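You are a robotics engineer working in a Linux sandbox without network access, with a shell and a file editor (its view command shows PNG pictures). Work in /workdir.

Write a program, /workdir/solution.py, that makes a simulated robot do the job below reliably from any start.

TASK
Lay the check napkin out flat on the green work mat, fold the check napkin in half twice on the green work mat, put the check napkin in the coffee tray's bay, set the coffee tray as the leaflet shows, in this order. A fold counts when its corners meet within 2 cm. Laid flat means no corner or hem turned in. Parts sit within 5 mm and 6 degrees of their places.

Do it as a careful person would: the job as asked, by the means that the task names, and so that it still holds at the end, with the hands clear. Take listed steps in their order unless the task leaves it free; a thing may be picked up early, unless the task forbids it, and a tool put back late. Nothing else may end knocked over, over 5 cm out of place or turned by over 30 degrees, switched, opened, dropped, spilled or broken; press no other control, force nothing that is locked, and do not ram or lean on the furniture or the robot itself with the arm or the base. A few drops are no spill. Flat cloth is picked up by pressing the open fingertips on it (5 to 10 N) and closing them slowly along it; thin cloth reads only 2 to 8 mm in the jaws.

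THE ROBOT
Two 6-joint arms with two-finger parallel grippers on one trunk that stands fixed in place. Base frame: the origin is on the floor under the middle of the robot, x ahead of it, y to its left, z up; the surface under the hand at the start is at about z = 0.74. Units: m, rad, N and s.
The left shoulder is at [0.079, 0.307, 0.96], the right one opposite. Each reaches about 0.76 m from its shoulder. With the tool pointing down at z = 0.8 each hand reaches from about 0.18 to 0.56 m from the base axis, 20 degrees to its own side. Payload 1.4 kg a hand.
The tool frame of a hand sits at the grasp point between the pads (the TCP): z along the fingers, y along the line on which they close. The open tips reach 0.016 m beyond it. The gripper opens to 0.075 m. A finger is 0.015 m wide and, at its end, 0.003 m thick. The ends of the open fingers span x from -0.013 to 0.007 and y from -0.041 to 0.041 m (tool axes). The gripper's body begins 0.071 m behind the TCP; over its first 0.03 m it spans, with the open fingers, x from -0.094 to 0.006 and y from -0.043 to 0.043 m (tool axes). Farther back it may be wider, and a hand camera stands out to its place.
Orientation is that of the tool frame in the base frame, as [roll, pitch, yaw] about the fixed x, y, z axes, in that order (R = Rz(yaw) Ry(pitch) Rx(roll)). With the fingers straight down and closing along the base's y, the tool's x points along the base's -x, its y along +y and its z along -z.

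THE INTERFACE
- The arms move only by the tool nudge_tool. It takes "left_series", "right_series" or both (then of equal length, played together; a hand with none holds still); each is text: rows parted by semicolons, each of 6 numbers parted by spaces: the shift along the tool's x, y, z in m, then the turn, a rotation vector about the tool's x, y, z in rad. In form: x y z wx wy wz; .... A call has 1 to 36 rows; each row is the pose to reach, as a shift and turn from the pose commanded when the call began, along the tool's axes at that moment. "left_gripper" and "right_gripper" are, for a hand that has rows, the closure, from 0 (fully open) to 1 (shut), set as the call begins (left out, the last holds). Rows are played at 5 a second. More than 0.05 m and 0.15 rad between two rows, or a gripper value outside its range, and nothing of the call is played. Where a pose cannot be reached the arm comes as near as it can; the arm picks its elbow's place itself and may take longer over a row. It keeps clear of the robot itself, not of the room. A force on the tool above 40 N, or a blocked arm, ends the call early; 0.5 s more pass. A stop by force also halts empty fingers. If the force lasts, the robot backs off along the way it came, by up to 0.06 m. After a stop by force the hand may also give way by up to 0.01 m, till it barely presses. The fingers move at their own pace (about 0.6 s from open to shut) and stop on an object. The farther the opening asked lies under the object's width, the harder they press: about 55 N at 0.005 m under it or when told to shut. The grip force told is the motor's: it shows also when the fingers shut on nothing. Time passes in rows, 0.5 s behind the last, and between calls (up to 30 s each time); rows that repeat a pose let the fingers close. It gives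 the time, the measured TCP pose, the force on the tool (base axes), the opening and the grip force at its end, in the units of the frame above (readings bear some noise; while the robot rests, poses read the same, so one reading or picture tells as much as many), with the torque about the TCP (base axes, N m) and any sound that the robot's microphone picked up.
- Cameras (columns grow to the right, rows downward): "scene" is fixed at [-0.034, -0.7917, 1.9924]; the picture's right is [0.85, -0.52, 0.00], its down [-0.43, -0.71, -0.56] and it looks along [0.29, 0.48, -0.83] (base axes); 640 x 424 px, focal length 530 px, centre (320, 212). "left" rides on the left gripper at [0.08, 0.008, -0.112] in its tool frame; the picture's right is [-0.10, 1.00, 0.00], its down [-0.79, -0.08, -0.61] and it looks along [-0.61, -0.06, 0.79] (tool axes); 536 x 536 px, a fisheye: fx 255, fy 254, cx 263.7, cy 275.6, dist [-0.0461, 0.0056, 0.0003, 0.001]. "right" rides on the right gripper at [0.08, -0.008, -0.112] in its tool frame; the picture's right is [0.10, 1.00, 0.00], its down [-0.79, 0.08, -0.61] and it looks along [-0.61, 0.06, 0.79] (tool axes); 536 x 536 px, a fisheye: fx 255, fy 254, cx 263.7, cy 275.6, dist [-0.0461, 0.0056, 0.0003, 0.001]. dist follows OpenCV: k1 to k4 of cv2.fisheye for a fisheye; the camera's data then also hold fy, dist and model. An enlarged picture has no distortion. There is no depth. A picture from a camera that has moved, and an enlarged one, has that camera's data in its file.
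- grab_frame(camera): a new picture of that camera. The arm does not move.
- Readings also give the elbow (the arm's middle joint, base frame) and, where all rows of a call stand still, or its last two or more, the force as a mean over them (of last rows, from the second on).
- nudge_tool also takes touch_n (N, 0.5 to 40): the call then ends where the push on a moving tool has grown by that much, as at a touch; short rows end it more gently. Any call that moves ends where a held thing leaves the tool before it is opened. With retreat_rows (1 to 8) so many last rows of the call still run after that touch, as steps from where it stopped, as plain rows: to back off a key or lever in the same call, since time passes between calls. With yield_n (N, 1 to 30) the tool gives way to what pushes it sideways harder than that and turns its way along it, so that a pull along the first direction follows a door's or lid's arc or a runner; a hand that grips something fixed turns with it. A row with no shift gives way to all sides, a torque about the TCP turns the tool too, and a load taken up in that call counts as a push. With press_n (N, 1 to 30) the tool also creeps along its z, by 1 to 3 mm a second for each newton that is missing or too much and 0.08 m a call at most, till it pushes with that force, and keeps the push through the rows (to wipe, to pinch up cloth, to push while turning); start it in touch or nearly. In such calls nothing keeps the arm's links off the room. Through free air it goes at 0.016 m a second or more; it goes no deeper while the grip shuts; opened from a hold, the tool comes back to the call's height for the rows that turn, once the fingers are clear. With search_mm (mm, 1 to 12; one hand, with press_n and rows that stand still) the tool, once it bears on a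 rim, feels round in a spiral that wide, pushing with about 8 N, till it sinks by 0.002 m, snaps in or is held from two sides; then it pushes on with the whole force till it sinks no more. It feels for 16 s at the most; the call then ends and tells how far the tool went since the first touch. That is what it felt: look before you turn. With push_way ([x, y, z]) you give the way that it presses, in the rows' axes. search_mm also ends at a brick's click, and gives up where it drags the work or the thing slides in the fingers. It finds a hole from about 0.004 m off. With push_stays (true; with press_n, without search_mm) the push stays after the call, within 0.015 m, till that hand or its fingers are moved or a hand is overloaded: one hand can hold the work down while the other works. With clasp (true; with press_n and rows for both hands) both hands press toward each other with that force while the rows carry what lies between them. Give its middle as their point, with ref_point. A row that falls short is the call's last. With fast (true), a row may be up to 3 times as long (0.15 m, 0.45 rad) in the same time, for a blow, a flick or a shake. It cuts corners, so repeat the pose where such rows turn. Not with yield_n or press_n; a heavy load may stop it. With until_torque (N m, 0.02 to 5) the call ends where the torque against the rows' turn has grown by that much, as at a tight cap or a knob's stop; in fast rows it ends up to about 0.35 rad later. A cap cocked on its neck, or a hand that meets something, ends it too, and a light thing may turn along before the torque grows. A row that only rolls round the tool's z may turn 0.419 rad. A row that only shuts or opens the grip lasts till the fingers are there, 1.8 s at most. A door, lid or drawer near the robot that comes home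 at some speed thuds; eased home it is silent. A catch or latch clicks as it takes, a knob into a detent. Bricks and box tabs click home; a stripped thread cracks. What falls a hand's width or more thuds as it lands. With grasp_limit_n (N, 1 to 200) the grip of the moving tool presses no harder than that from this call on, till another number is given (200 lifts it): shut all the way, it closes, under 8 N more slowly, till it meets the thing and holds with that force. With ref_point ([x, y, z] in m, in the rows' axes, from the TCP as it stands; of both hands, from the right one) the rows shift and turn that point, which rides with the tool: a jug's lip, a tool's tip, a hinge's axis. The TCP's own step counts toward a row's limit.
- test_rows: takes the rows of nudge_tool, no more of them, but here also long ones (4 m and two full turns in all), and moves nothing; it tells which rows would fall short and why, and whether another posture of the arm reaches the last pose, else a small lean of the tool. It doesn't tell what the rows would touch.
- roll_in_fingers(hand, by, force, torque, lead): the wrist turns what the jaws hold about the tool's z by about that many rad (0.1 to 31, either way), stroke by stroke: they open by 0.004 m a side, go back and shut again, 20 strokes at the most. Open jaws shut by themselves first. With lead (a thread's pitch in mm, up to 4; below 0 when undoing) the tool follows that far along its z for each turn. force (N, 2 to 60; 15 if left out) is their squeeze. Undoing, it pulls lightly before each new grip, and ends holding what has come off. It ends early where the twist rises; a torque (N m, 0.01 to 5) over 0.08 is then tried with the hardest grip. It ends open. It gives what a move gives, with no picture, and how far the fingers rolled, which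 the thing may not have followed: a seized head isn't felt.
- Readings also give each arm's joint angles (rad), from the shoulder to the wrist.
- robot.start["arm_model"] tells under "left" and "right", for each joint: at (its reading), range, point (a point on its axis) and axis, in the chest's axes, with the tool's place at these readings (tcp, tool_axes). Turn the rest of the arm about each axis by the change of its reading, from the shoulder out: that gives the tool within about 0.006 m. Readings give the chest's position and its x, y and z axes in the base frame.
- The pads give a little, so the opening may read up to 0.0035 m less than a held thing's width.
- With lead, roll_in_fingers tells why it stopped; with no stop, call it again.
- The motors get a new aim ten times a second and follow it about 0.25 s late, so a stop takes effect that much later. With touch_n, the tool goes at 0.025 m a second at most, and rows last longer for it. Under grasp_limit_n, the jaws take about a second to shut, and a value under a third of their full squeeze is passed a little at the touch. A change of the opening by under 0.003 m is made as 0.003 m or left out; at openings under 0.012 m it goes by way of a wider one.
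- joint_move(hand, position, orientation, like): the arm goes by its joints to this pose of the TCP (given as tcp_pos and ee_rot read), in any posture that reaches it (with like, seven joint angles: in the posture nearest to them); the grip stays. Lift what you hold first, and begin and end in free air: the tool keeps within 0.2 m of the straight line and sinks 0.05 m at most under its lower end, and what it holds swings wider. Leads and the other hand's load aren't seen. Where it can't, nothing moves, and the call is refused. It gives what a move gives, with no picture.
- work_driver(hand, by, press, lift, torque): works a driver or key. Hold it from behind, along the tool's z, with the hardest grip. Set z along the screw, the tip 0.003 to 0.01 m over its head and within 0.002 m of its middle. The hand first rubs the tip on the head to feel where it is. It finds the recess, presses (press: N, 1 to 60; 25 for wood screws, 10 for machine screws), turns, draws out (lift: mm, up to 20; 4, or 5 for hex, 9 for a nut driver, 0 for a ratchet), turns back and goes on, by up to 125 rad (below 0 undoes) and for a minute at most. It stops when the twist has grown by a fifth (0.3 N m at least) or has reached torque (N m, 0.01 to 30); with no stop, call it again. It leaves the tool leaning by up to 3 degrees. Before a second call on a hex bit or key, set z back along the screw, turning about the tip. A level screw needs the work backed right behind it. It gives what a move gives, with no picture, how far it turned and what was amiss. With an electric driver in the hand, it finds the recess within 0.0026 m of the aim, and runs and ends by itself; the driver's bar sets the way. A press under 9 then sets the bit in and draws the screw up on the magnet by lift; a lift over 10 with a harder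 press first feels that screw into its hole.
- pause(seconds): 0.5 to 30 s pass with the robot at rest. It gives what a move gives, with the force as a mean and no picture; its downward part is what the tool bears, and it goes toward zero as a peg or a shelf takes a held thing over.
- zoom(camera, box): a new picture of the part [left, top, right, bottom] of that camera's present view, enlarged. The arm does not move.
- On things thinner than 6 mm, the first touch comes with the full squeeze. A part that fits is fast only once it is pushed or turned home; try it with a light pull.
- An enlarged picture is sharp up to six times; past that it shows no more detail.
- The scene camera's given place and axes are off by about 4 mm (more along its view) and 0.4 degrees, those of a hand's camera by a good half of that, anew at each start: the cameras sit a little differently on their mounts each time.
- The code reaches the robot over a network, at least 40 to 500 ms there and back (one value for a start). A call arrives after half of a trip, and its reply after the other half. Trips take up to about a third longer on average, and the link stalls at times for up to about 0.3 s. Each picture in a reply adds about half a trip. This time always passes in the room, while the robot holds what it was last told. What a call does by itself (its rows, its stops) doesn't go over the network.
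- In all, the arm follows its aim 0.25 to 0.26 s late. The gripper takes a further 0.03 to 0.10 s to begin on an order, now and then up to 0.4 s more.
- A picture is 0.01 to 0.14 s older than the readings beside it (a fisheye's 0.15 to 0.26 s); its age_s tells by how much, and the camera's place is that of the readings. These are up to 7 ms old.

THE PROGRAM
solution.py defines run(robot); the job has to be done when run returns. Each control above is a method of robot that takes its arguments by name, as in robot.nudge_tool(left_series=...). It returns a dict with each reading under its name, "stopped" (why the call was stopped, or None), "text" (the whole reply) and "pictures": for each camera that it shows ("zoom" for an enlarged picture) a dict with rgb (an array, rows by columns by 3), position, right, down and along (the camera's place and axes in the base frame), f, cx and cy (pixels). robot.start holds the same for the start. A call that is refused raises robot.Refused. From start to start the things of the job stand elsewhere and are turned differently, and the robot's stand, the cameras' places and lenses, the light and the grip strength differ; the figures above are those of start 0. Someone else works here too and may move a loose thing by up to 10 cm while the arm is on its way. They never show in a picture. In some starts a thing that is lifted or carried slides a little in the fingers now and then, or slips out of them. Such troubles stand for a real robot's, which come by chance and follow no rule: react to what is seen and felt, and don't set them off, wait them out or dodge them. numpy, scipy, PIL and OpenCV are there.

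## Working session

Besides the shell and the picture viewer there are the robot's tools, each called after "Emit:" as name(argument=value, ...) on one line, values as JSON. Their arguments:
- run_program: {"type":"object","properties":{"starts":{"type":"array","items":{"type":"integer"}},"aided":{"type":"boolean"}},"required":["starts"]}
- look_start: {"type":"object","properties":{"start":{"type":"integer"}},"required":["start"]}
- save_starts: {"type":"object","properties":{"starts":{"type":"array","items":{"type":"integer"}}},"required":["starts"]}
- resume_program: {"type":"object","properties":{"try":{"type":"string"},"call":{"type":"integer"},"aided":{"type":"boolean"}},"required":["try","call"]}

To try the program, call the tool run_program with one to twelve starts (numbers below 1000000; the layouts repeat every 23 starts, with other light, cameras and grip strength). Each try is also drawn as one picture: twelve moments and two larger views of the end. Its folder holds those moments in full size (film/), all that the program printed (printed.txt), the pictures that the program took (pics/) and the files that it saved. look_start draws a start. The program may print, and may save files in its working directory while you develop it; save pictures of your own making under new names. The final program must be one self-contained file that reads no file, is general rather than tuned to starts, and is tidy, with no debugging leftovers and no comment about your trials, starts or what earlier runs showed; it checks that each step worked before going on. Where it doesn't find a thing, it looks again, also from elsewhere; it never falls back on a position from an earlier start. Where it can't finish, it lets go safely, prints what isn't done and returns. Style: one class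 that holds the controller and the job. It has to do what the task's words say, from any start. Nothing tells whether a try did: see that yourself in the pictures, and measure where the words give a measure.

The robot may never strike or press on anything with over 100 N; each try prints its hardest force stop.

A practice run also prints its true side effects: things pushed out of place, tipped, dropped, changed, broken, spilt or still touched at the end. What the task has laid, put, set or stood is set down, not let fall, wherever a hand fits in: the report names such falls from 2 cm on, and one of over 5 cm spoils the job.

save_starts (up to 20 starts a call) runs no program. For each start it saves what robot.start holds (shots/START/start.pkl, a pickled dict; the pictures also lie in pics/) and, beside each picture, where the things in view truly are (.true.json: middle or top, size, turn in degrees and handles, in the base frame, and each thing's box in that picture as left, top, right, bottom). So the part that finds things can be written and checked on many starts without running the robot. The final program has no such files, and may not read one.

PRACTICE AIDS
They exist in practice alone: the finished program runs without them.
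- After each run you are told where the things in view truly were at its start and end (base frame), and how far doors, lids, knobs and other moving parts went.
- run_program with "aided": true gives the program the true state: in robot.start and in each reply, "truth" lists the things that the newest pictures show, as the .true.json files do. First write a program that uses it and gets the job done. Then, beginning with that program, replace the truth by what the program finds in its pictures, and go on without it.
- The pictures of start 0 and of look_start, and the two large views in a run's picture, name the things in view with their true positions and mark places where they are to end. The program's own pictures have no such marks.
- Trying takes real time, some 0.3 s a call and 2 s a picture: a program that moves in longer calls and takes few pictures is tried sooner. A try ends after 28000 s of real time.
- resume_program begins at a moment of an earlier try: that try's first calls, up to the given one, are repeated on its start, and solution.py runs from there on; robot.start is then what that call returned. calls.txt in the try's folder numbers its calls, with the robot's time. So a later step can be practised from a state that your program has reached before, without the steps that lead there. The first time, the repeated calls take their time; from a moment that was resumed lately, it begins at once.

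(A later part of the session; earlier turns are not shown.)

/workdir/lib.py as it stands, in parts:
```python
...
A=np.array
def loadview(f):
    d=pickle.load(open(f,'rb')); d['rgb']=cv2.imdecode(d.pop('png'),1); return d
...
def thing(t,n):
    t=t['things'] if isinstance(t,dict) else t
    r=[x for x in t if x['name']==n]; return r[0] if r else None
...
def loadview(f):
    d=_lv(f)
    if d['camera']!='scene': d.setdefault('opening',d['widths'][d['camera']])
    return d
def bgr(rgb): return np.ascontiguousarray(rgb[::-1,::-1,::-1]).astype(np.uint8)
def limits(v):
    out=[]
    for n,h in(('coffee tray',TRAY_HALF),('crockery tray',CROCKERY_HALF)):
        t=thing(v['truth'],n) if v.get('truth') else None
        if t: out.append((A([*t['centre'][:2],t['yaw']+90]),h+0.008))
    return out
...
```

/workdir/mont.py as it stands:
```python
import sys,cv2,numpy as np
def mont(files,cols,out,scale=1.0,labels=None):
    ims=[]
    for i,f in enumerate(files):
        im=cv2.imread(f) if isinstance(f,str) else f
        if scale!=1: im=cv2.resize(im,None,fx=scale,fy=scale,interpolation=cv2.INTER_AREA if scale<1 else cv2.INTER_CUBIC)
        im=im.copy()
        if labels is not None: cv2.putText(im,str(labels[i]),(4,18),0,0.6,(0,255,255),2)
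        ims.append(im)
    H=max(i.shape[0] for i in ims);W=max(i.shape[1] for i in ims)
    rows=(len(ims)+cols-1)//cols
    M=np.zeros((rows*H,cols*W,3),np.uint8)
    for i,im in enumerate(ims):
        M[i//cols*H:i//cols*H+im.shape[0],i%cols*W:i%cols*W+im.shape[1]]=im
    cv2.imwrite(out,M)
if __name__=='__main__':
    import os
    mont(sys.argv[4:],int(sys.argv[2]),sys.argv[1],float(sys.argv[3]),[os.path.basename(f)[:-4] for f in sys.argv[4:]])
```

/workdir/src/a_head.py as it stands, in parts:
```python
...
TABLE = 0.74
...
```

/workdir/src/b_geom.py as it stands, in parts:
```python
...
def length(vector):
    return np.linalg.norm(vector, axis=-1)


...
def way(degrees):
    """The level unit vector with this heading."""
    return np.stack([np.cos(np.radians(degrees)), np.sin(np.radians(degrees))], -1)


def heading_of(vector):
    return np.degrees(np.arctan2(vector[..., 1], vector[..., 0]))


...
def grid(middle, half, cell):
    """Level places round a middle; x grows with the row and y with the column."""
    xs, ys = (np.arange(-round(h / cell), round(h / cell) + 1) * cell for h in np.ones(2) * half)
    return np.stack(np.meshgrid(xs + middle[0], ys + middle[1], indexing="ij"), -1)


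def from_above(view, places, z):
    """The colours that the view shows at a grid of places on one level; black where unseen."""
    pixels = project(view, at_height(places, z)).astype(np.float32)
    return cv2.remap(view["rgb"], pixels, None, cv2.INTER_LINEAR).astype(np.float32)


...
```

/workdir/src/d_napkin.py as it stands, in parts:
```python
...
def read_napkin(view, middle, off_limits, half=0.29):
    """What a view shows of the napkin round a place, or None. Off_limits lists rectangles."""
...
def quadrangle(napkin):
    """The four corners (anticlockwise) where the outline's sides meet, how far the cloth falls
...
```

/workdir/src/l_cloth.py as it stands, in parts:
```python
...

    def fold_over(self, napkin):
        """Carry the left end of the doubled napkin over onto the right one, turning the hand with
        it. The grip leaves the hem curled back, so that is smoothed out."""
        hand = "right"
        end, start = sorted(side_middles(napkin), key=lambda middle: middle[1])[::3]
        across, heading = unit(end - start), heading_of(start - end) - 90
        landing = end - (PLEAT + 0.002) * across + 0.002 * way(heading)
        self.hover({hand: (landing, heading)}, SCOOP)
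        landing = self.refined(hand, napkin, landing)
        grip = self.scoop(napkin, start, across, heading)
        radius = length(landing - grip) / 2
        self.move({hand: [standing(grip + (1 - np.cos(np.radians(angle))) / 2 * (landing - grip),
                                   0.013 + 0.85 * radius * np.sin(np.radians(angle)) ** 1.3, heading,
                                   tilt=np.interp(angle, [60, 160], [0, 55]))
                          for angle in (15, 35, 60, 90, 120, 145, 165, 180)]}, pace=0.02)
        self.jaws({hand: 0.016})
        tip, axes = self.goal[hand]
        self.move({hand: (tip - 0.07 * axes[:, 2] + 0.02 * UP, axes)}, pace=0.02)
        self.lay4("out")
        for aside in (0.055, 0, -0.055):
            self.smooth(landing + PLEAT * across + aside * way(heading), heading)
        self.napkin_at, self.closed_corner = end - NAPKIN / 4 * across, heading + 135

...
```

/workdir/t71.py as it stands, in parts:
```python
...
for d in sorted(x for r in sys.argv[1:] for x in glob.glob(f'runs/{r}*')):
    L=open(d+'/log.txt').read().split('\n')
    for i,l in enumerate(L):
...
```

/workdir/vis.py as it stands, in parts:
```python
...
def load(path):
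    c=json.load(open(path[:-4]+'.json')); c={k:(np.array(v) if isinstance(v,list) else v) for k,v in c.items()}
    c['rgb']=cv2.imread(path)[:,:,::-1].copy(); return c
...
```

View /workdir/v/a.png

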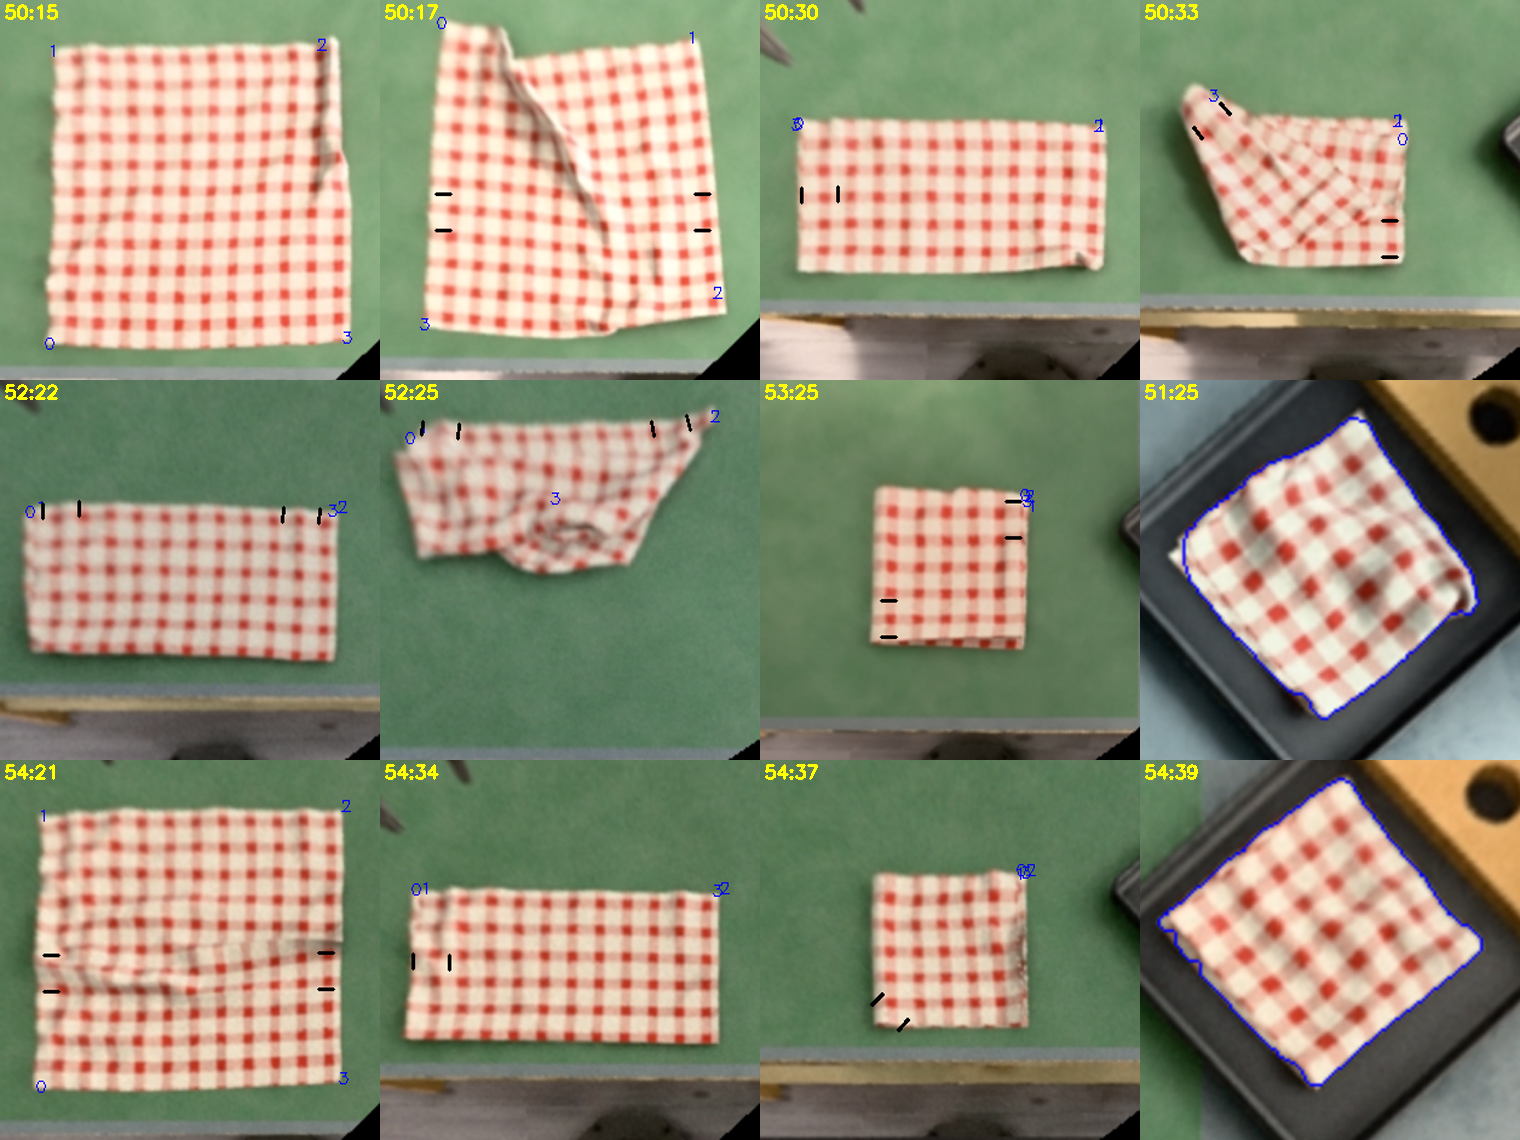

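```bash
cd /workdir && cat > t78.py <<'E'
# flat -> strip -> quarter chains: truth vs outline
from lib import *
import sys
def nap(v):
    t=thing(v['truth'],'check napkin'); return (A(t['own_corners']),t['lies_open'],A(t['centre'])) if t else (None,0,None)
rows=[]
for d in sorted(x for a in sys.argv[1:] for x in glob.glob(f'runs/{a}*')):
    vs=[v for v in (pickle.load(open(f,'rb'))|{'f':f} for f in sorted(glob.glob(d+'/view*.pkl'))) if v['by']=='find_napkin' and v['truth']]
    for a,b,c in zip(vs,vs[1:],vs[2:]+[None]):
        (F,fo,_),(S,so,sc)=nap(a),nap(b)
        if not(fo>.9 and .46<so<.54): continue
        o=np.argsort(S[:,1]); r=o[:2][np.argsort(F[o[:2],0])]; l=o[2:][np.argsort(-F[o[2:],0])]  # Br Tr Tl Bl
        if length(S[r[0]]-S[r[1]])>.03: continue
        mm=lambda x:(1000*A(x)).round().astype(int).tolist()
        v=loadview(b['f']); n=read_napkin(v,sc[:2],limits(v)); q,sh,st=quadrangle(n); k=(q@way(45)).argmax(); q=np.roll(q,-k,0); sh=np.roll(sh,-k)
        out=f"{d[5:8]}_{d[-2:]} skew {mm(length(F[r[0]]-F[l[0]])-length(F[r[1]]-F[l[1]])):3d} T-B: L {mm((S[l[0]]-S[l[1]])[:2])} R {mm((S[r[1]]-S[r[0]])[:2])} sh {mm(sh[[0,3]])} L,N,R,F {mm(length(q-np.roll(q,-1,0)))}"
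        if c and .2<nap(c)[1]<.29:
            Q,_,qc=nap(c); v=loadview(c['f']); n=read_napkin(v,qc[:2],limits(v)); q,sh,st=quadrangle(n); k=(q@way(45)).argmax(); q=np.roll(q,-k,0); sh=np.roll(sh,-k)
            R=Q[np.r_[r,l]]-Q[r].mean(0)
            out+=f"\n      D {mm(length(Q[:,None]-Q).max())} x {mm(R[:,0])} y {mm(R[:,1])} z {mm(Q[np.r_[r,l],2]-TABLE)} land {mm(R[2:].mean(0)[:2])} | sh FL,NL,NR,C {mm(sh)} L,N,R,F {mm(length(q-np.roll(q,-1,0)))}"
        print(out)
E
python3 t78.py 097 100 101 110 $(ls -d runs/11[1-9]* 2>/dev/null)
```

```text
097_36 skew -14 T-B: L [-3, -7] R [4, -3] sh [7, 1] L,N,R,F [165, 339, 159, 333]
      D 19 x [-2, 2, -15, -13] y [3, -3, 5, 4] z [1, 2, 3, 4] land [-14, 5] | sh FL,NL,NR,C [1, 4, 10, 4] L,N,R,F [164, 184, 174, 164]
100_39 skew -12 T-B: L [5, -8] R [-12, -15] sh [7, 10] L,N,R,F [165, 333, 164, 344]
      D 18 x [5, -5, 1, 1] y [6, -6, 11, 11] z [1, 3, 4, 5] land [1, 11] | sh FL,NL,NR,C [1, 5, 6, 4] L,N,R,F [167, 178, 164, 167]
100_40 skew -12 T-B: L [7, -9] R [-11, -16] sh [14, 11] L,N,R,F [163, 335, 160, 344]
100_40 skew  -6 T-B: L [6, -9] R [-13, -15] sh [9, 16] L,N,R,F [167, 335, 158, 349]
100_40 skew  -4 T-B: L [6, -8] R [-16, -14] sh [10, 14] L,N,R,F [165, 337, 163, 347]
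100_40 skew  -6 T-B: L [9, -7] R [-14, -15] sh [12, 14] L,N,R,F [164, 337, 164, 348]
100_41 skew   2 T-B: L [-14, 9] R [1, 9] sh [10, 7] L,N,R,F [166, 340, 166, 340]
      D 23 x [-2, 2, -13, 1] y [-4, 4, -10, 9] z [1, 6, 5, 6] land [-6, -1] | sh FL,NL,NR,C [4, 3, 1, 10] L,N,R,F [163, 166, 167, 174]
100_42 skew -16 T-B: L [2, -12] R [-12, -12] sh [3, 12] L,N,R,F [165, 335, 162, 336]
100_42 skew -11 T-B: L [6, -11] R [-7, -10] sh [7, 5] L,N,R,F [164, 337, 163, 340]
      D 18 x [3, -3, -3, -3] y [5, -5, -12, -6] z [1, 1, 3, 7] land [-3, -9] | sh FL,NL,NR,C [10, 6, 2, 12] L,N,R,F [168, 168, 165, 175]
100_43 skew -18 T-B: L [5, -10] R [-9, -18] sh [9, 12] L,N,R,F [166, 333, 158, 346]
100_43 skew  -5 T-B: L [-2, -2] R [4, 0] sh [4, 2] L,N,R,F [159, 334, 165, 334]
      D 12 x [-2, 2, -10, -5] y [1, -1, -4, 4] z [1, 1, 4, 5] land [-7, 0] | sh FL,NL,NR,C [0, 5, 1, 1] L,N,R,F [167, 168, 164, 165]
101_44 skew  16 T-B: L [-7, 9] R [2, 11] sh [11, 9] L,N,R,F [164, 329, 164, 341]
      D 26 x [-2, 2, -12, -7] y [-6, 6, -16, 0] z [1, 2, 4, 7] land [-9, -8] | sh FL,NL,NR,C [5, 4, 2, 13] L,N,R,F [163, 162, 168, 176]
101_47 skew -13 T-B: L [-8, -48] R [3, -8] sh [1, 3] L,N,R,F [147, 334, 164, 339]
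101_48 skew -17 T-B: L [1, -7] R [4, -2] sh [6, 4] L,N,R,F [167, 338, 163, 338]
      D 14 x [-2, 2, 6, 7] y [1, -1, -5, 6] z [1, 2, 3, 10] land [7, 1] | sh FL,NL,NR,C [2, 1, 5, 4] L,N,R,F [164, 167, 175, 170]
110_50 skew  -1 T-B: L [2, -2] R [1, -1] sh [7, 5] L,N,R,F [169, 333, 159, 339]
110_51 skew -16 T-B: L [2, -9] R [1, -9] sh [9, 2] L,N,R,F [163, 333, 160, 337]
      D 19 x [-1, 1, -9, -13] y [5, -5, -12, -8] z [1, 3, 1, 9] land [-11, -10] | sh FL,NL,NR,C [8, 2, 2, 4] L,N,R,F [164, 165, 164, 172]
110_52 skew -19 T-B: L [6, -12] R [4, -10] sh [12, 4] L,N,R,F [163, 336, 163, 344]
110_53 skew -11 T-B: L [-9, -1] R [4, -3] sh [6, 0] L,N,R,F [158, 337, 164, 332]
      D 15 x [-3, 3, -8, 5] y [2, -2, -5, 4] z [1, 1, 4, 1] land [-2, -1] | sh FL,NL,NR,C [2, 1, 2, 6] L,N,R,F [166, 166, 173, 166]
110_54 skew -15 T-B: L [1, -10] R [2, -7] sh [5, 1] L,N,R,F [163, 340, 163, 333]
      D 13 x [-1, 1, -3, 2] y [3, -3, 10, 8] z [1, 1, 5, 5] land [-1, 9] | sh FL,NL,NR,C [2, 4, 0, 2] L,N,R,F [164, 166, 164, 166]
```

```bash
cd /workdir && cat > t79.py <<'E'
from lib import *
import sys,re
def nap(v):
    t=thing(v['truth'],'check napkin'); return (A(t['own_corners']),t['lies_open'],A(t['centre'])) if t else (None,0,None)
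mm=lambda x:(1000*A(x)).round().astype(int).tolist()
for d in sorted(x for a in sys.argv[1:] for x in glob.glob(f'runs/{a}*')):
    vs=[v for v in (pickle.load(open(f,'rb'))|{'f':f} for f in sorted(glob.glob(d+'/view*.pkl'))) if v['by']=='find_napkin' and v['truth']]
    log=open(d+'/log.txt').read()
    for b,c in zip(vs,vs[1:]):
        (S,so,sc),(Q,qo,_)=nap(b),nap(c)
        if not(.46<so<.54 and .2<qo<.29) or length(Q[:,None]-Q).max()>.04: continue
        o=np.argsort(S[:,1]); r,l=o[:2],o[2:]
        seg=log[log.index('SAVED v%d '%int(b['f'][-7:-4])):]; seg=seg[:seg.index('L out')]
        P=lambda line:A([float(x) for x in re.search(r' r \[([^]]*)\]',line).group(1).split()])
        L=seg.split('\n'); press=P([x for x in L if 'press_on_cloth<come_down' in x][0]); shut=P([x for x in L if '  jaws<' in x and 'fold_over' not in x][-1]); land=P([x for x in L if 'jaws<fold_over' in x][0])
        print(d[5:8],d[-2:],'land err',mm((Q[l].mean(0)-Q[r].mean(0))[:2]),'static moved',mm((Q[r].mean(0)-S[r].mean(0))[:2]),'inner finger moved',mm((shut-press+[0,.027,0])[:2]),'press from far-left corner',mm((press-S[l].mean(0))[:2]),'landing from far-right',mm((land-S[r].mean(0))[:2]))
E
python3 t79.py 097 100 101 110
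```

```text
Traceback (most recent call last):
  File "/workdir/t79.py", line 15, in <module>
    L=seg.split('\n'); press=P([x for x in L if 'press_on_cloth<come_down' in x][0]); shut=P([x for x in L if '  jaws<' in x and 'fold_over' not in x][-1]); land=P([x for x in L if 'jaws<fold_over' in x][0])
                               ~~~~~~~~~~~~~~~~~~~~~~~~~~~~~~~~~~~~~~~~~~~~~~~~~^^^
IndexError: list index out of range
```

```bash
cd /workdir && sed -i "s/if 'press_on_cloth<come_down' in x\]/if 'press_on_cloth<' in x and ' r [' in x]/" t79.py && python3 t79.py 097 100 101 110
```

```text
097 36 land err [-14, 5] static moved [1, 7] inner finger moved [-3, 4] press from far-left corner [-62, -6] landing from far-right [-76, 50]
100 39 land err [1, 11] static moved [2, 4] inner finger moved [1, 10] press from far-left corner [-68, -8] landing from far-right [-75, 46]
100 41 land err [-6, -1] static moved [1, 4] inner finger moved [1, 9] press from far-left corner [-73, -14] landing from far-right [-77, 43]
100 42 land err [-3, -9] static moved [1, 5] inner finger moved [2, 8] press from far-left corner [-74, -18] landing from far-right [-75, 48]
100 43 land err [-7, 0] static moved [-4, 5] inner finger moved [-1, 6] press from far-left corner [-74, -21] landing from far-right [-81, 44]
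101 44 land err [-9, -8] static moved [5, 10] inner finger moved [2, 8] press from far-left corner [-66, -20] landing from far-right [-70, 46]
101 48 land err [7, 1] static moved [1, -1] inner finger moved [1, 8] press from far-left corner [-85, -28] landing from far-right [-77, 42]
110 51 land err [-11, -10] static moved [5, -1] inner finger moved [1, 6] press from far-left corner [-70, -19] landing from far-right [-78, 44]
110 53 land err [-2, -1] static moved [-1, 0] inner finger moved [4, 5] press from far-left corner [-75, -14] landing from far-right [-76, 46]
110 54 land err [-1, 9] static moved [1, 0] inner finger moved [4, 13] press from far-left corner [-80, -17] landing from far-right [-79, 51]
```

```bash
cd /workdir && cat >> t79.py <<'E'
        sh=[x for x in L if x.startswith('SHIFT')]
        v=loadview(b['f']); n=read_napkin(v,sc[:2],limits(v)); q=quadrangle(n)[0]; q=np.roll(q,-(q@way(45)).argmax(),0)
        o2=''
        for k,(i,idx) in enumerate(((3,r),(0,l))):
            w=loadview(b['f'][:-7]+'%03d.pkl'%(int(b['f'][-7:-4])+1+k)); n2=read_napkin(w,sc[:2],limits(v)); 
            ims.append(bgr(from_above(w,grid((q[i]+q[3-i if 0 else (2 if i==3 else 1)])/2,.12,.0012),TABLE+.002))); names.append(d[-2:])
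            top=(q[i]+q[2 if i==3 else 1])/2+.12
            for p in [*S[idx],]: cv2.circle(ims[-1],tuple(int(x) for x in ((top-p[:2])[::-1]/.0012).round()),2,(255,0,0),-1)
            cv2.polylines(ims[-1],[((top-q)[:,::-1]/.0012).round().astype(np.int32)],True,(0,255,255),1)
        print('        far view corner - truth: L',mm(q[0]-S[l].mean(0)[:2]),'R',mm(q[3]-S[r].mean(0)[:2]),'SHIFT land/press',[mm([float(x) for x in re.search(r'\[(.*)\]',s).group(1).split()]) for s in sh],'slant L,R',round(heading_of(q[0]-q[1]),1),round(heading_of(q[3]-q[2]),1))
mont(ims,7,'v/a.png',1,names)
E
sed -i 's/^mm=lambda/ims=[];names=[]\nmm=lambda/' t79.py; python3 t79.py 097 100 101 110
```

```text
097 36 land err [-14, 5] static moved [1, 7] inner finger moved [-3, 4] press from far-left corner [-62, -6] landing from far-right [-76, 50]
        far view corner - truth: L [6, 8] R [-1, 6] SHIFT land/press [[1, -4], [13, 7]] slant L,R -0.0 2.0
100 39 land err [1, 11] static moved [2, 4] inner finger moved [1, 10] press from far-left corner [-68, -8] landing from far-right [-75, 46]
        far view corner - truth: L [6, 8] R [4, -6] SHIFT land/press [[0, -2], [8, 6]] slant L,R 1.1 -2.8
100 41 land err [-6, -1] static moved [1, 4] inner finger moved [1, 9] press from far-left corner [-73, -14] landing from far-right [-77, 43]
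        far view corner - truth: L [8, 8] R [4, -3] SHIFT land/press [[2, -5], [0, -2]] slant L,R -0.0 -0.0
100 42 land err [-3, -9] static moved [1, 5] inner finger moved [2, 8] press from far-left corner [-74, -18] landing from far-right [-75, 48]
        far view corner - truth: L [8, 0] R [-1, -5] SHIFT land/press [[2, -2], [1, 0]] slant L,R -2.5 -3.4
100 43 land err [-7, 0] static moved [-4, 5] inner finger moved [-1, 6] press from far-left corner [-74, -21] landing from far-right [-81, 44]
        far view corner - truth: L [6, -1] R [1, -3] SHIFT land/press [[-1, -3], [-4, -2]] slant L,R 0.0 0.0
101 44 land err [-9, -8] static moved [5, 10] inner finger moved [2, 8] press from far-left corner [-66, -20] landing from far-right [-70, 46]
        far view corner - truth: L [15, 1] R [10, -9] SHIFT land/press [[-2, -2], [0, 2]] slant L,R -0.0 -4.2
101 48 land err [7, 1] static moved [1, -1] inner finger moved [1, 8] press from far-left corner [-85, -28] landing from far-right [-77, 42]
        far view corner - truth: L [8, 3] R [4, -5] SHIFT land/press [[-1, -2], [-15, -13]] slant L,R -0.0 0.0
110 51 land err [-11, -10] static moved [5, -1] inner finger moved [1, 6] press from far-left corner [-70, -19] landing from far-right [-78, 44]
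        far view corner - truth: L [8, 2] R [-3, -5] SHIFT land/press [[1, -2], [1, -1]] slant L,R -0.0 -1.3
110 53 land err [-2, -1] static moved [-1, 0] inner finger moved [4, 5] press from far-left corner [-75, -14] landing from far-right [-76, 46]
        far view corner - truth: L [10, 8] R [0, 4] SHIFT land/press [[-2, -5], [-3, -2]] slant L,R -1.8 0.0
110 54 land err [-1, 9] static moved [1, 0] inner finger moved [4, 13] press from far-left corner [-80, -17] landing from far-right [-79, 51]
        far view corner - truth: L [0, 6] R [-5, 3] SHIFT land/press [[3, -4], [3, -4]] slant L,R -2.5 0.0
```

View /workdir/v/a.png

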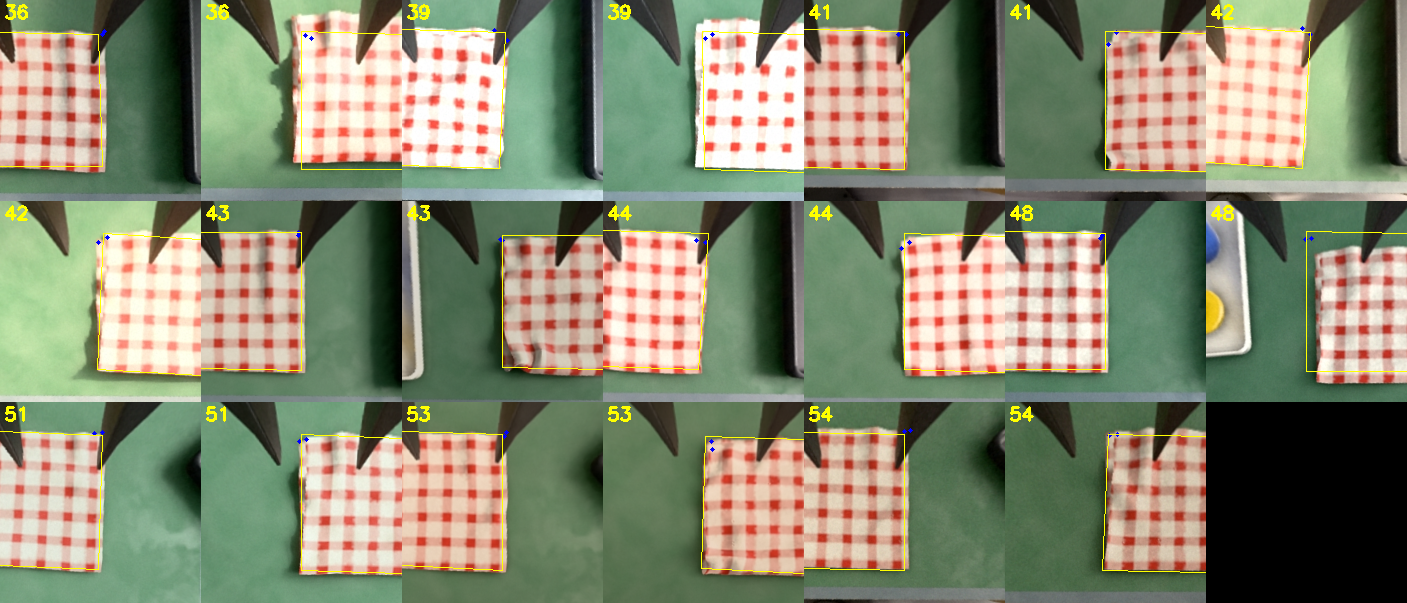

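```bash
cd /workdir && cat > t80.py <<'E'
from lib import *
import sys
ims=[];names=[]
for a in sys.argv[1:]:
    d,vs=a.split(':')
    for k in vs.split(','):
        v=loadview(f'runs/{d}/view{int(k):03d}.pkl'); t=thing(v['truth'],'check napkin'); c=A(t['centre'])[:2]
        im=bgr(from_above(v,grid(c,.19,.0008),TABLE+.002))
        for p in t['own_corners']: cv2.circle(im,tuple(int(x) for x in ((c+.19-A(p)[:2])[::-1]/.0008).round()),2,(255,0,0),-1); cv2.putText(im,'%d'%(1000*(p[2]-TABLE)),tuple(int(x) for x in ((c+.19-A(p)[:2])[::-1]/.0008).round()+[4,-4]),0,.4,(255,0,0))
        ims.append(im); names.append('%s:%s %.2f'%(d[-2:],k,t['lies_open']))
mont(ims,3,'v/a.png',1,names)
E
python3 t80.py 110_start51:15 110_start52:15 110_start53:16 110_start54:15,27 110_start50:25; awk '/SAVED v25 /,/^FAILED/' runs/110_start53/log.txt | cut -c1-130| grep -v "^NAP" | tail -12
```

```text
  shut_on_cloth<pinch c177 t 269.2 958 r [ 0.427 -0.21   0.748] err [-9. -3. -6.] F [-0.8, 0.4, -1.2] w 0.0016 59.2
W [0.0016, 0.0016]
  hang<spread_by_tips c178 t 273.4 979 l [0.439 0.076 1.078] err [-6. -1. -7.] F [0.9, -0.4, 1.4] w 0.0016 58.9
  hang<spread_by_tips c178 t 273.4 979 r [ 0.446 -0.076  1.084] err [ 1.  1. -1.] F [1.4, 0.3, 1.2] w 0.0016 59.1
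  hang<spread_by_tips c179 t 274.5 983 l [0.439 0.079 1.079] err [-6. -2. -6.] F [1.9, -1.4, 1.7] w 0.0016 59.1
  hang<spread_by_tips c179 t 274.5 983 r [ 0.444 -0.08   1.084] err [-1.  0. -1.] F [-0.4, 0.7, 0.1] w 0.0016 59.3
  hang<spread_by_tips c180 t 275.4 989 l [0.439 0.082 1.081] err [-6. -3. -4.] F [-2.4, 1.2, -3.2] w 0.0016 58.8
  hang<spread_by_tips c180 t 275.4 989 r [ 0.445 -0.082  1.082] err [-0.  3. -3.] F [1.7, 2.6, 2.6] w 0.0016 59.8
SPAN 0.1698539376965517 0.1636435341283655
  lay<spread_by_tips c181 t 277.9 1005 l [0.627 0.076 1.049] err [-8. -4. -6.] F [-3.6, 0.9, -2.4] w 0.0016 58.6
  lay<spread_by_tips c181 t 277.9 1005 r [ 0.637 -0.08   1.054] err [ 2.  0. -1.] F [-3.1, -1.6, -2.6] w 0.0016 58.6
FAILED a pose is out of reach
```

View /workdir/v/a.png

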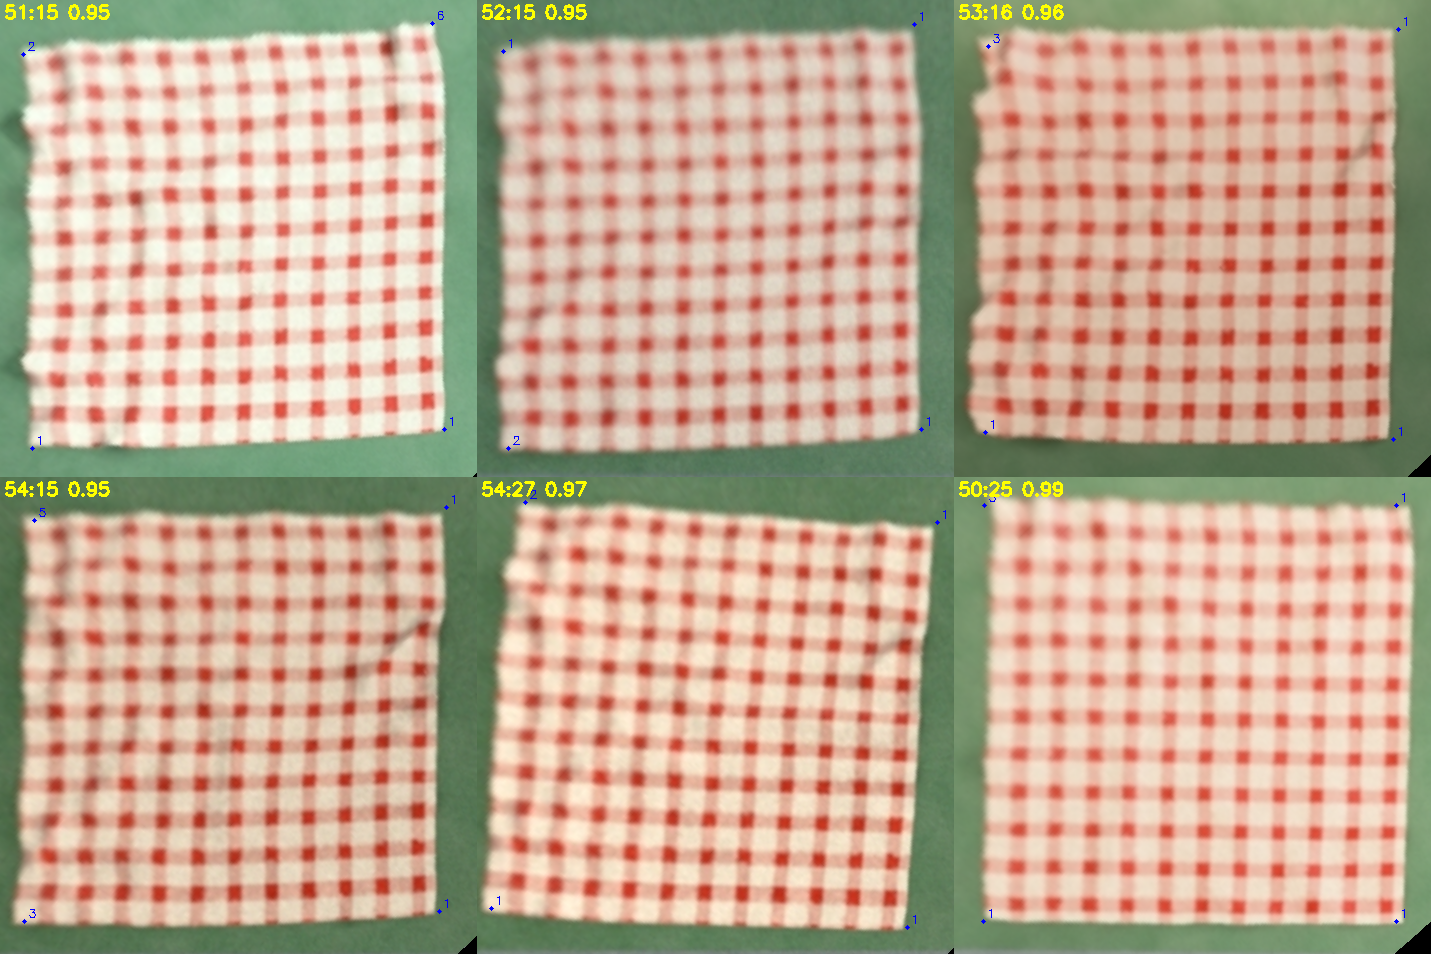

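```bash
cd /workdir && wc -l src/*.py && cat src/a_head.py src/b_geom.py
```

```text
    77 src/a_head.py
   197 src/b_geom.py
    95 src/c_tray.py
   276 src/d_napkin.py
   131 src/dev.py
   178 src/e_parts.py
   451 src/k_motion.py
   532 src/l_cloth.py
   231 src/m_parts.py
    29 src/z_run.py
  2197 total
"""Lay a napkin flat, fold it twice, put it in the coffee tray's bay and set the tray.

Lengths are in metres. Headings and leans given as plain numbers are in degrees. A hand's pose
is (place of the fingertips, tool axes), both in the base frame and corrected by the calibration.
"""
from itertools import permutations, product

import cv2
import numpy as np
from scipy.ndimage import binary_fill_holes, map_coordinates
from scipy.optimize import least_squares
from scipy.spatial.transform import Rotation

HANDS = ("left", "right")
SIDE = {"left": 1, "right": -1}
UP = np.array([0.0, 0.0, 1.0])
TABLE = 0.74
CLEAR = TABLE + 0.115           # fingertips at this height pass over everything on the mat
MAT_DEPTH = 0.51

# The arms.
TIP = 0.016                     # from the TCP to the fingertips
JAW = 0.075
JOINTS = [0, 1, 3, 4, 5, 6]     # the readings also list a joint that never moves
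STIFFNESS = np.array([80.0, 80.0, 80.0, 10.0, 10.0, 10.0])
FRICTION_LAG = np.array([0.004, 0.013, 0.010, 0.008, 0.005, 0.007])
# Balls (x, y, z, radius) that cover a hand, from the fingertips and in the tool's axes.
BULK = np.array([[-0.015, 0, -0.04, 0.028], [-0.065, 0, -0.085, 0.035], [-0.044, 0, -0.1, 0.055],
                 [-0.06, 0.035, -0.11, 0.035], [-0.06, -0.035, -0.11, 0.035], [-0.044, 0, -0.16, 0.045],
                 [-0.044, 0, -0.21, 0.055], [0.08, 0, -0.128, 0.028]])
TRUNK = 0.172                   # the hands keep ahead of this x
# How far off an arm may be: its joints, its fingertips at the home pose, its camera's mount.
ARM_SPREAD = np.array([0.008, 0.012, 0.016, 0.05, 0.025, 0.04] + [0.003] * 6)

# The coffee tray, in its own frame: x from its middle toward the cork insert.
TRAY_HALF = np.array([0.215, 0.125])
BAY = -0.095
BAY_HALF = np.array([0.11, 0.118])
BAY_FLOOR = TABLE + 0.006
CORK_TOP = TABLE + 0.018
RIM = np.array([0.2115, 0.1215])   # from the middle to the rim's crest
CORK_SPAN = (0.020, 0.209, 0.119)
HOLES = {"far left": (0.155, 0.075, 0.023), "far middle": (0.155, 0.0, 0.028),
         "far right": (0.155, -0.075, 0.023), "near left": (0.065, 0.075, 0.026),
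         "near middle": (0.065, 0.0, 0.022), "near right": (0.065, -0.075, 0.026)}

# The crockery. A part's profile lists (height, radius) from its foot to its top. The pads
# take it at the height of its grip, where it has its width.
CROCKERY_HALF = np.array([0.18, 0.095])
CROCKERY_FLOOR = TABLE + 0.005
PARTS = {
    "beaker": {"profile": [(0.002, 0.0242), (0.052, 0.0255)], "mouth": 0.0228, "grip": 0.038, "width": 0.05},
    "lid": {"profile": [(0.005, 0.0265), (0.01, 0.0268)], "mouth": 0, "grip": 0.023, "width": 0.015},
    "pot": {"profile": [(0.002, 0.0262), (0.05, 0.027)], "mouth": 0.0243, "grip": 0.037, "width": 0.054},
    "pourer": {"profile": [(0.002, 0.0203), (0.042, 0.021), (0.066, 0.0175)], "mouth": 0.0143,
               "grip": 0.036, "width": 0.042},
    "tumbler": {"profile": [(0.002, 0.0208), (0.075, 0.0225)], "mouth": 0, "grip": 0.045, "width": 0.044},
}
MOUTH_POINTS = 24
KNOB = 0.028                    # the lid's height with its knob
PLUG = 0.005                    # how far the lid sinks into the pot
LID_SEAT = 0.043                # and how high above the pot's foot it then lies
TAKE_GAP = 0.02                 # how much wider than a part the jaws are as they come down on it
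SET_GAP = 0.011                 # and as they leave it
GRIP_FORCE = 35
SAG = 0.012                     # how far an arm may sink under a part's weight
# The leaflet's steps.
SETTING = [("tumbler", "far right"), ("tumbler", "far left"), ("pot", "far middle"), ("lid", "far middle"),
           ("beaker", "near right"), ("beaker", "near left"), ("pourer", "near middle")]

NAPKIN = 0.328
CHECK = 0.0296                  # the period of its pattern
PINCH = 0.04                    # the jaws' opening that takes up one layer
STUB = 0.04                     # from a corner to a pinch on its hem; nearer, the corner curls
SCOOP = 0.054                   # the jaws' opening that takes all layers at an edge
PLEAT = 0.049                   # how much of the cloth they gather there
CELL = 0.002                    # of the maps in which it is measured

# ---------------------------------------------------------------- geometry

def rotation(vector):
    return Rotation.from_rotvec(vector).as_matrix()


def rotation_vector(matrix):
    return Rotation.from_matrix(matrix).as_rotvec()


def about_z(degrees):
    return rotation(np.multiply.outer(np.radians(degrees), UP))


def length(vector):
    return np.linalg.norm(vector, axis=-1)


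def unit(vector):
    return vector / (length(vector)[..., None] + 1e-12)


def way(degrees):
    """The level unit vector with this heading."""
    return np.stack([np.cos(np.radians(degrees)), np.sin(np.radians(degrees))], -1)


def heading_of(vector):
    return np.degrees(np.arctan2(vector[..., 1], vector[..., 0]))


def wrap(degrees):
    return (degrees + 180) % 360 - 180


def at_height(place, z):
    place = np.asarray(place, float)[..., :2]
    return np.concatenate([place, np.zeros_like(place[..., :1]) + np.asarray(z)[..., None]], -1)


def placed(pose, points):
    """Points of a thing's own frame in the base frame, for its pose (x, y, heading)."""
    return pose[:2] + np.asarray(points, float)[..., :2] @ about_z(pose[2])[:2, :2].T


def unplaced(pose, points):
    """Points of the base frame in a thing's own frame."""
    return (np.asarray(points, float)[..., :2] - pose[:2]) @ about_z(pose[2])[:2, :2]


def pointing(heading, lean=0.0, tilt=0.0):
    """Tool axes: fingers down and closing across the heading; the tips lean ahead and tilt left."""
    return (about_z(heading) @ rotation([np.radians(tilt), 0, 0]) @ rotation([0, -np.radians(lean), 0])
            @ np.diag([-1.0, 1.0, -1.0]))


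def standing(place, z, heading, lean=0.0, tilt=0.0):
    """The pose in which the lowest edge of the fingertips stands z above the table at a place."""
    axes = pointing(heading, lean, tilt)
    return at_height(place, TABLE + z) - 0.005 * min(1, lean / 10) * axes[:, 0], axes


def forward(arm, joints):
    """TCP, tool axes, joint points and joint axes as the motors read them, for rows of angles."""
    turn = np.tile(np.eye(3), (len(joints), 1, 1))
    shift = np.zeros((len(joints), 3))
    points, axes = [], []
    for axis, point, angle in zip(arm["axis"], arm["point"], (joints - arm["at"]).T):
        points.append(turn @ point + shift)
        axes.append(turn @ axis)
        step = rotation(angle[:, None] * axis)
        shift = shift + np.einsum("nij,nj->ni", turn, point - step @ point)
        turn = turn @ step
    return turn @ arm["tcp"] + shift, turn @ arm["axes"], np.stack(points, 1), np.stack(axes, 1)


def true_pose(arm, joints, error):
    """Fingertips, tool axes and Jacobian, given the joints' offsets and the arm's shift."""
    tcp, axes, points, joint_axes = forward(arm, joints + error[:6])
    tip = tcp + TIP * axes[:, :, 2]
    return tip + error[6:9], axes, np.concatenate([np.cross(joint_axes, tip[:, None] - points), joint_axes], 2)


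def inverse(arm, tips, axes):
    """Joint angles for rows of poses, and which of them the arm reaches with room to spare."""
    tips, axes = np.reshape(tips, (-1, 3)), np.reshape(axes, (-1, 3, 3))
    bearing = heading_of(tips - arm["point"][0])
    joints = np.tile([0, 0.5, 1.5, 0.8, 1.57, 0], (len(tips), 1))
    joints[:, 0] = np.radians(bearing) * arm["axis"][0, 2]
    roll = np.radians(wrap(heading_of(axes[:, :, 1]) - 90 - bearing))
    joints[:, 5] = -np.clip(roll, -2, 2) * np.sign(arm["axis"][5] @ arm["axes"][:, 2])
    weight = np.array([1, 1, 1, 0.2, 0.2, 0.2])
    for _ in range(14):
        tip, now, jacobian = true_pose(arm, joints, arm["error"])
        miss = np.c_[tips - tip, rotation_vector(axes @ now.transpose(0, 2, 1))] * weight
        if length(miss).max() < 3e-5:
            break
        jacobian = jacobian * weight
        normal = jacobian @ jacobian.transpose(0, 2, 1) + 1e-5 * np.eye(6)
        step = np.linalg.solve(normal, jacobian @ miss[..., None])[..., 0]
        step *= np.minimum(1, 0.5 / (np.abs(step).max(1, keepdims=True) + 1e-9))
        joints = np.clip(joints + step, arm["low"], arm["high"])
    return joints, length(miss) < 4e-4


def leaning_inverse(arm, tips, axes):
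    """As inverse, but the tool leans away from the shoulder as far as each pose needs."""
    joints, reached = inverse(arm, tips, axes)
    short = np.flatnonzero(~reached)
    if len(short):
        angles = np.radians(np.arange(3, 76, 3))
        across = unit(np.cross(tips[short] - arm["point"][0], UP))
        leans = rotation((across[:, None] * angles[:, None]).reshape(-1, 3))
        found, good = inverse(arm, np.repeat(tips[short], len(angles), 0),
                              leans @ np.repeat(axes[short], len(angles), 0))
        good = good.reshape(len(short), -1)
        joints[short] = found.reshape(len(short), -1, 6)[np.arange(len(short)), good.argmax(1)]
        reached[short] = good.any(1)
    return joints, reached


# ---------------------------------------------------------------- pictures

def project(view, points):
    """Pixels (column, row) of points; far outside the picture where the lens can't see them."""
    local = (np.asarray(points, float) - view["position"]) @ view["axes"].T
    radius = np.hypot(local[..., 0], local[..., 1]) + 1e-12
    angle = np.arctan2(radius, local[..., 2])
    if "dist" in view:
        spread = angle * np.polyval(np.r_[view["dist"][::-1], 1], angle ** 2)
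        spread += 200 * np.maximum(spread - 0.97 * len(view["rgb"]) / 2 / view["f"], 0)
    else:
        spread = np.tan(np.minimum(angle, 1.5))
    focal = np.array([view["f"], view.get("fy", view["f"])])
    return local[..., :2] * (spread / radius)[..., None] * focal + [view["cx"], view["cy"]]


def sample(image, pixels):
    return map_coordinates(image, np.moveaxis(pixels, -1, 0)[::-1], order=1)


def shifted(view, change, pivot):
    """The view with its camera turned about the pivot by change[:3] and moved by change[3:]."""
    turn = rotation(change[:3])
    return {**view, "axes": view["axes"] @ turn.T,
            "position": pivot + turn @ (view["position"] - pivot) + change[3:]}


def grid(middle, half, cell):
    """Level places round a middle; x grows with the row and y with the column."""
    xs, ys = (np.arange(-round(h / cell), round(h / cell) + 1) * cell for h in np.ones(2) * half)
    return np.stack(np.meshgrid(xs + middle[0], ys + middle[1], indexing="ij"), -1)


def from_above(view, places, z):
    """The colours that the view shows at a grid of places on one level; black where unseen."""
    pixels = project(view, at_height(places, z)).astype(np.float32)
    return cv2.remap(view["rgb"], pixels, None, cv2.INTER_LINEAR).astype(np.float32)


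def tints(rgb):
    """Red and blue against green, as logarithms: they change little with the light's strength."""
    logs = np.log(rgb.astype(np.float32) + 8)
    return logs[..., 0] - logs[..., 1], logs[..., 2] - logs[..., 1]


def best_match(image, places, pattern, half, headings, margin):
    """Score and pose (x, y, heading) at which a pattern, a function of own places, fits best."""
    cell = places[1, 0, 0] - places[0, 0, 0]
    inside = ((places > places[0, 0] + margin) & (places < places[-1, -1] - margin)).all(-1)
    own = grid((0, 0), half, cell)
    best = (-1.0, None)
    for heading in headings:
        value = pattern(own @ about_z(heading)[:2, :2])
        known = ~np.isnan(value)
        value = np.where(known, value - np.nanmean(value), 0).astype(np.float32)
        mask = known.astype(np.float32)
        total, squares, overlap = (cv2.filter2D(a, -1, b, borderType=cv2.BORDER_CONSTANT) for a, b
                                   in ((image, mask), (image ** 2, mask), (image, value)))
        spread = np.maximum(squares - total ** 2 / mask.sum(), 0.01 * mask.sum() * image.var())
        score = inside * overlap / np.sqrt(spread * (value ** 2).sum() + 1e-9)
        peak = np.unravel_index(score.argmax(), score.shape)
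        if score[peak] > best[0]:
            best = (score[peak], np.r_[places[peak], heading])
    return best


def edge_profiles(image, view, points, outward, reach):
    """Each outline point's pixel, the picture's direction across it, and the values that way."""
    pixels = project(view, points)
    along = project(view, points + 1e-3 * np.cross(outward, UP)) - pixels
    across = unit(along[:, ::-1] * [1, -1])
    across *= np.sign(((project(view, points + 1e-3 * outward) - pixels) * across).sum(1))[:, None]
    offsets = np.arange(-reach, reach + 0.01, 0.25)
    return pixels, across, offsets, sample(image, pixels[:, None] + offsets[:, None] * across[:, None])
```

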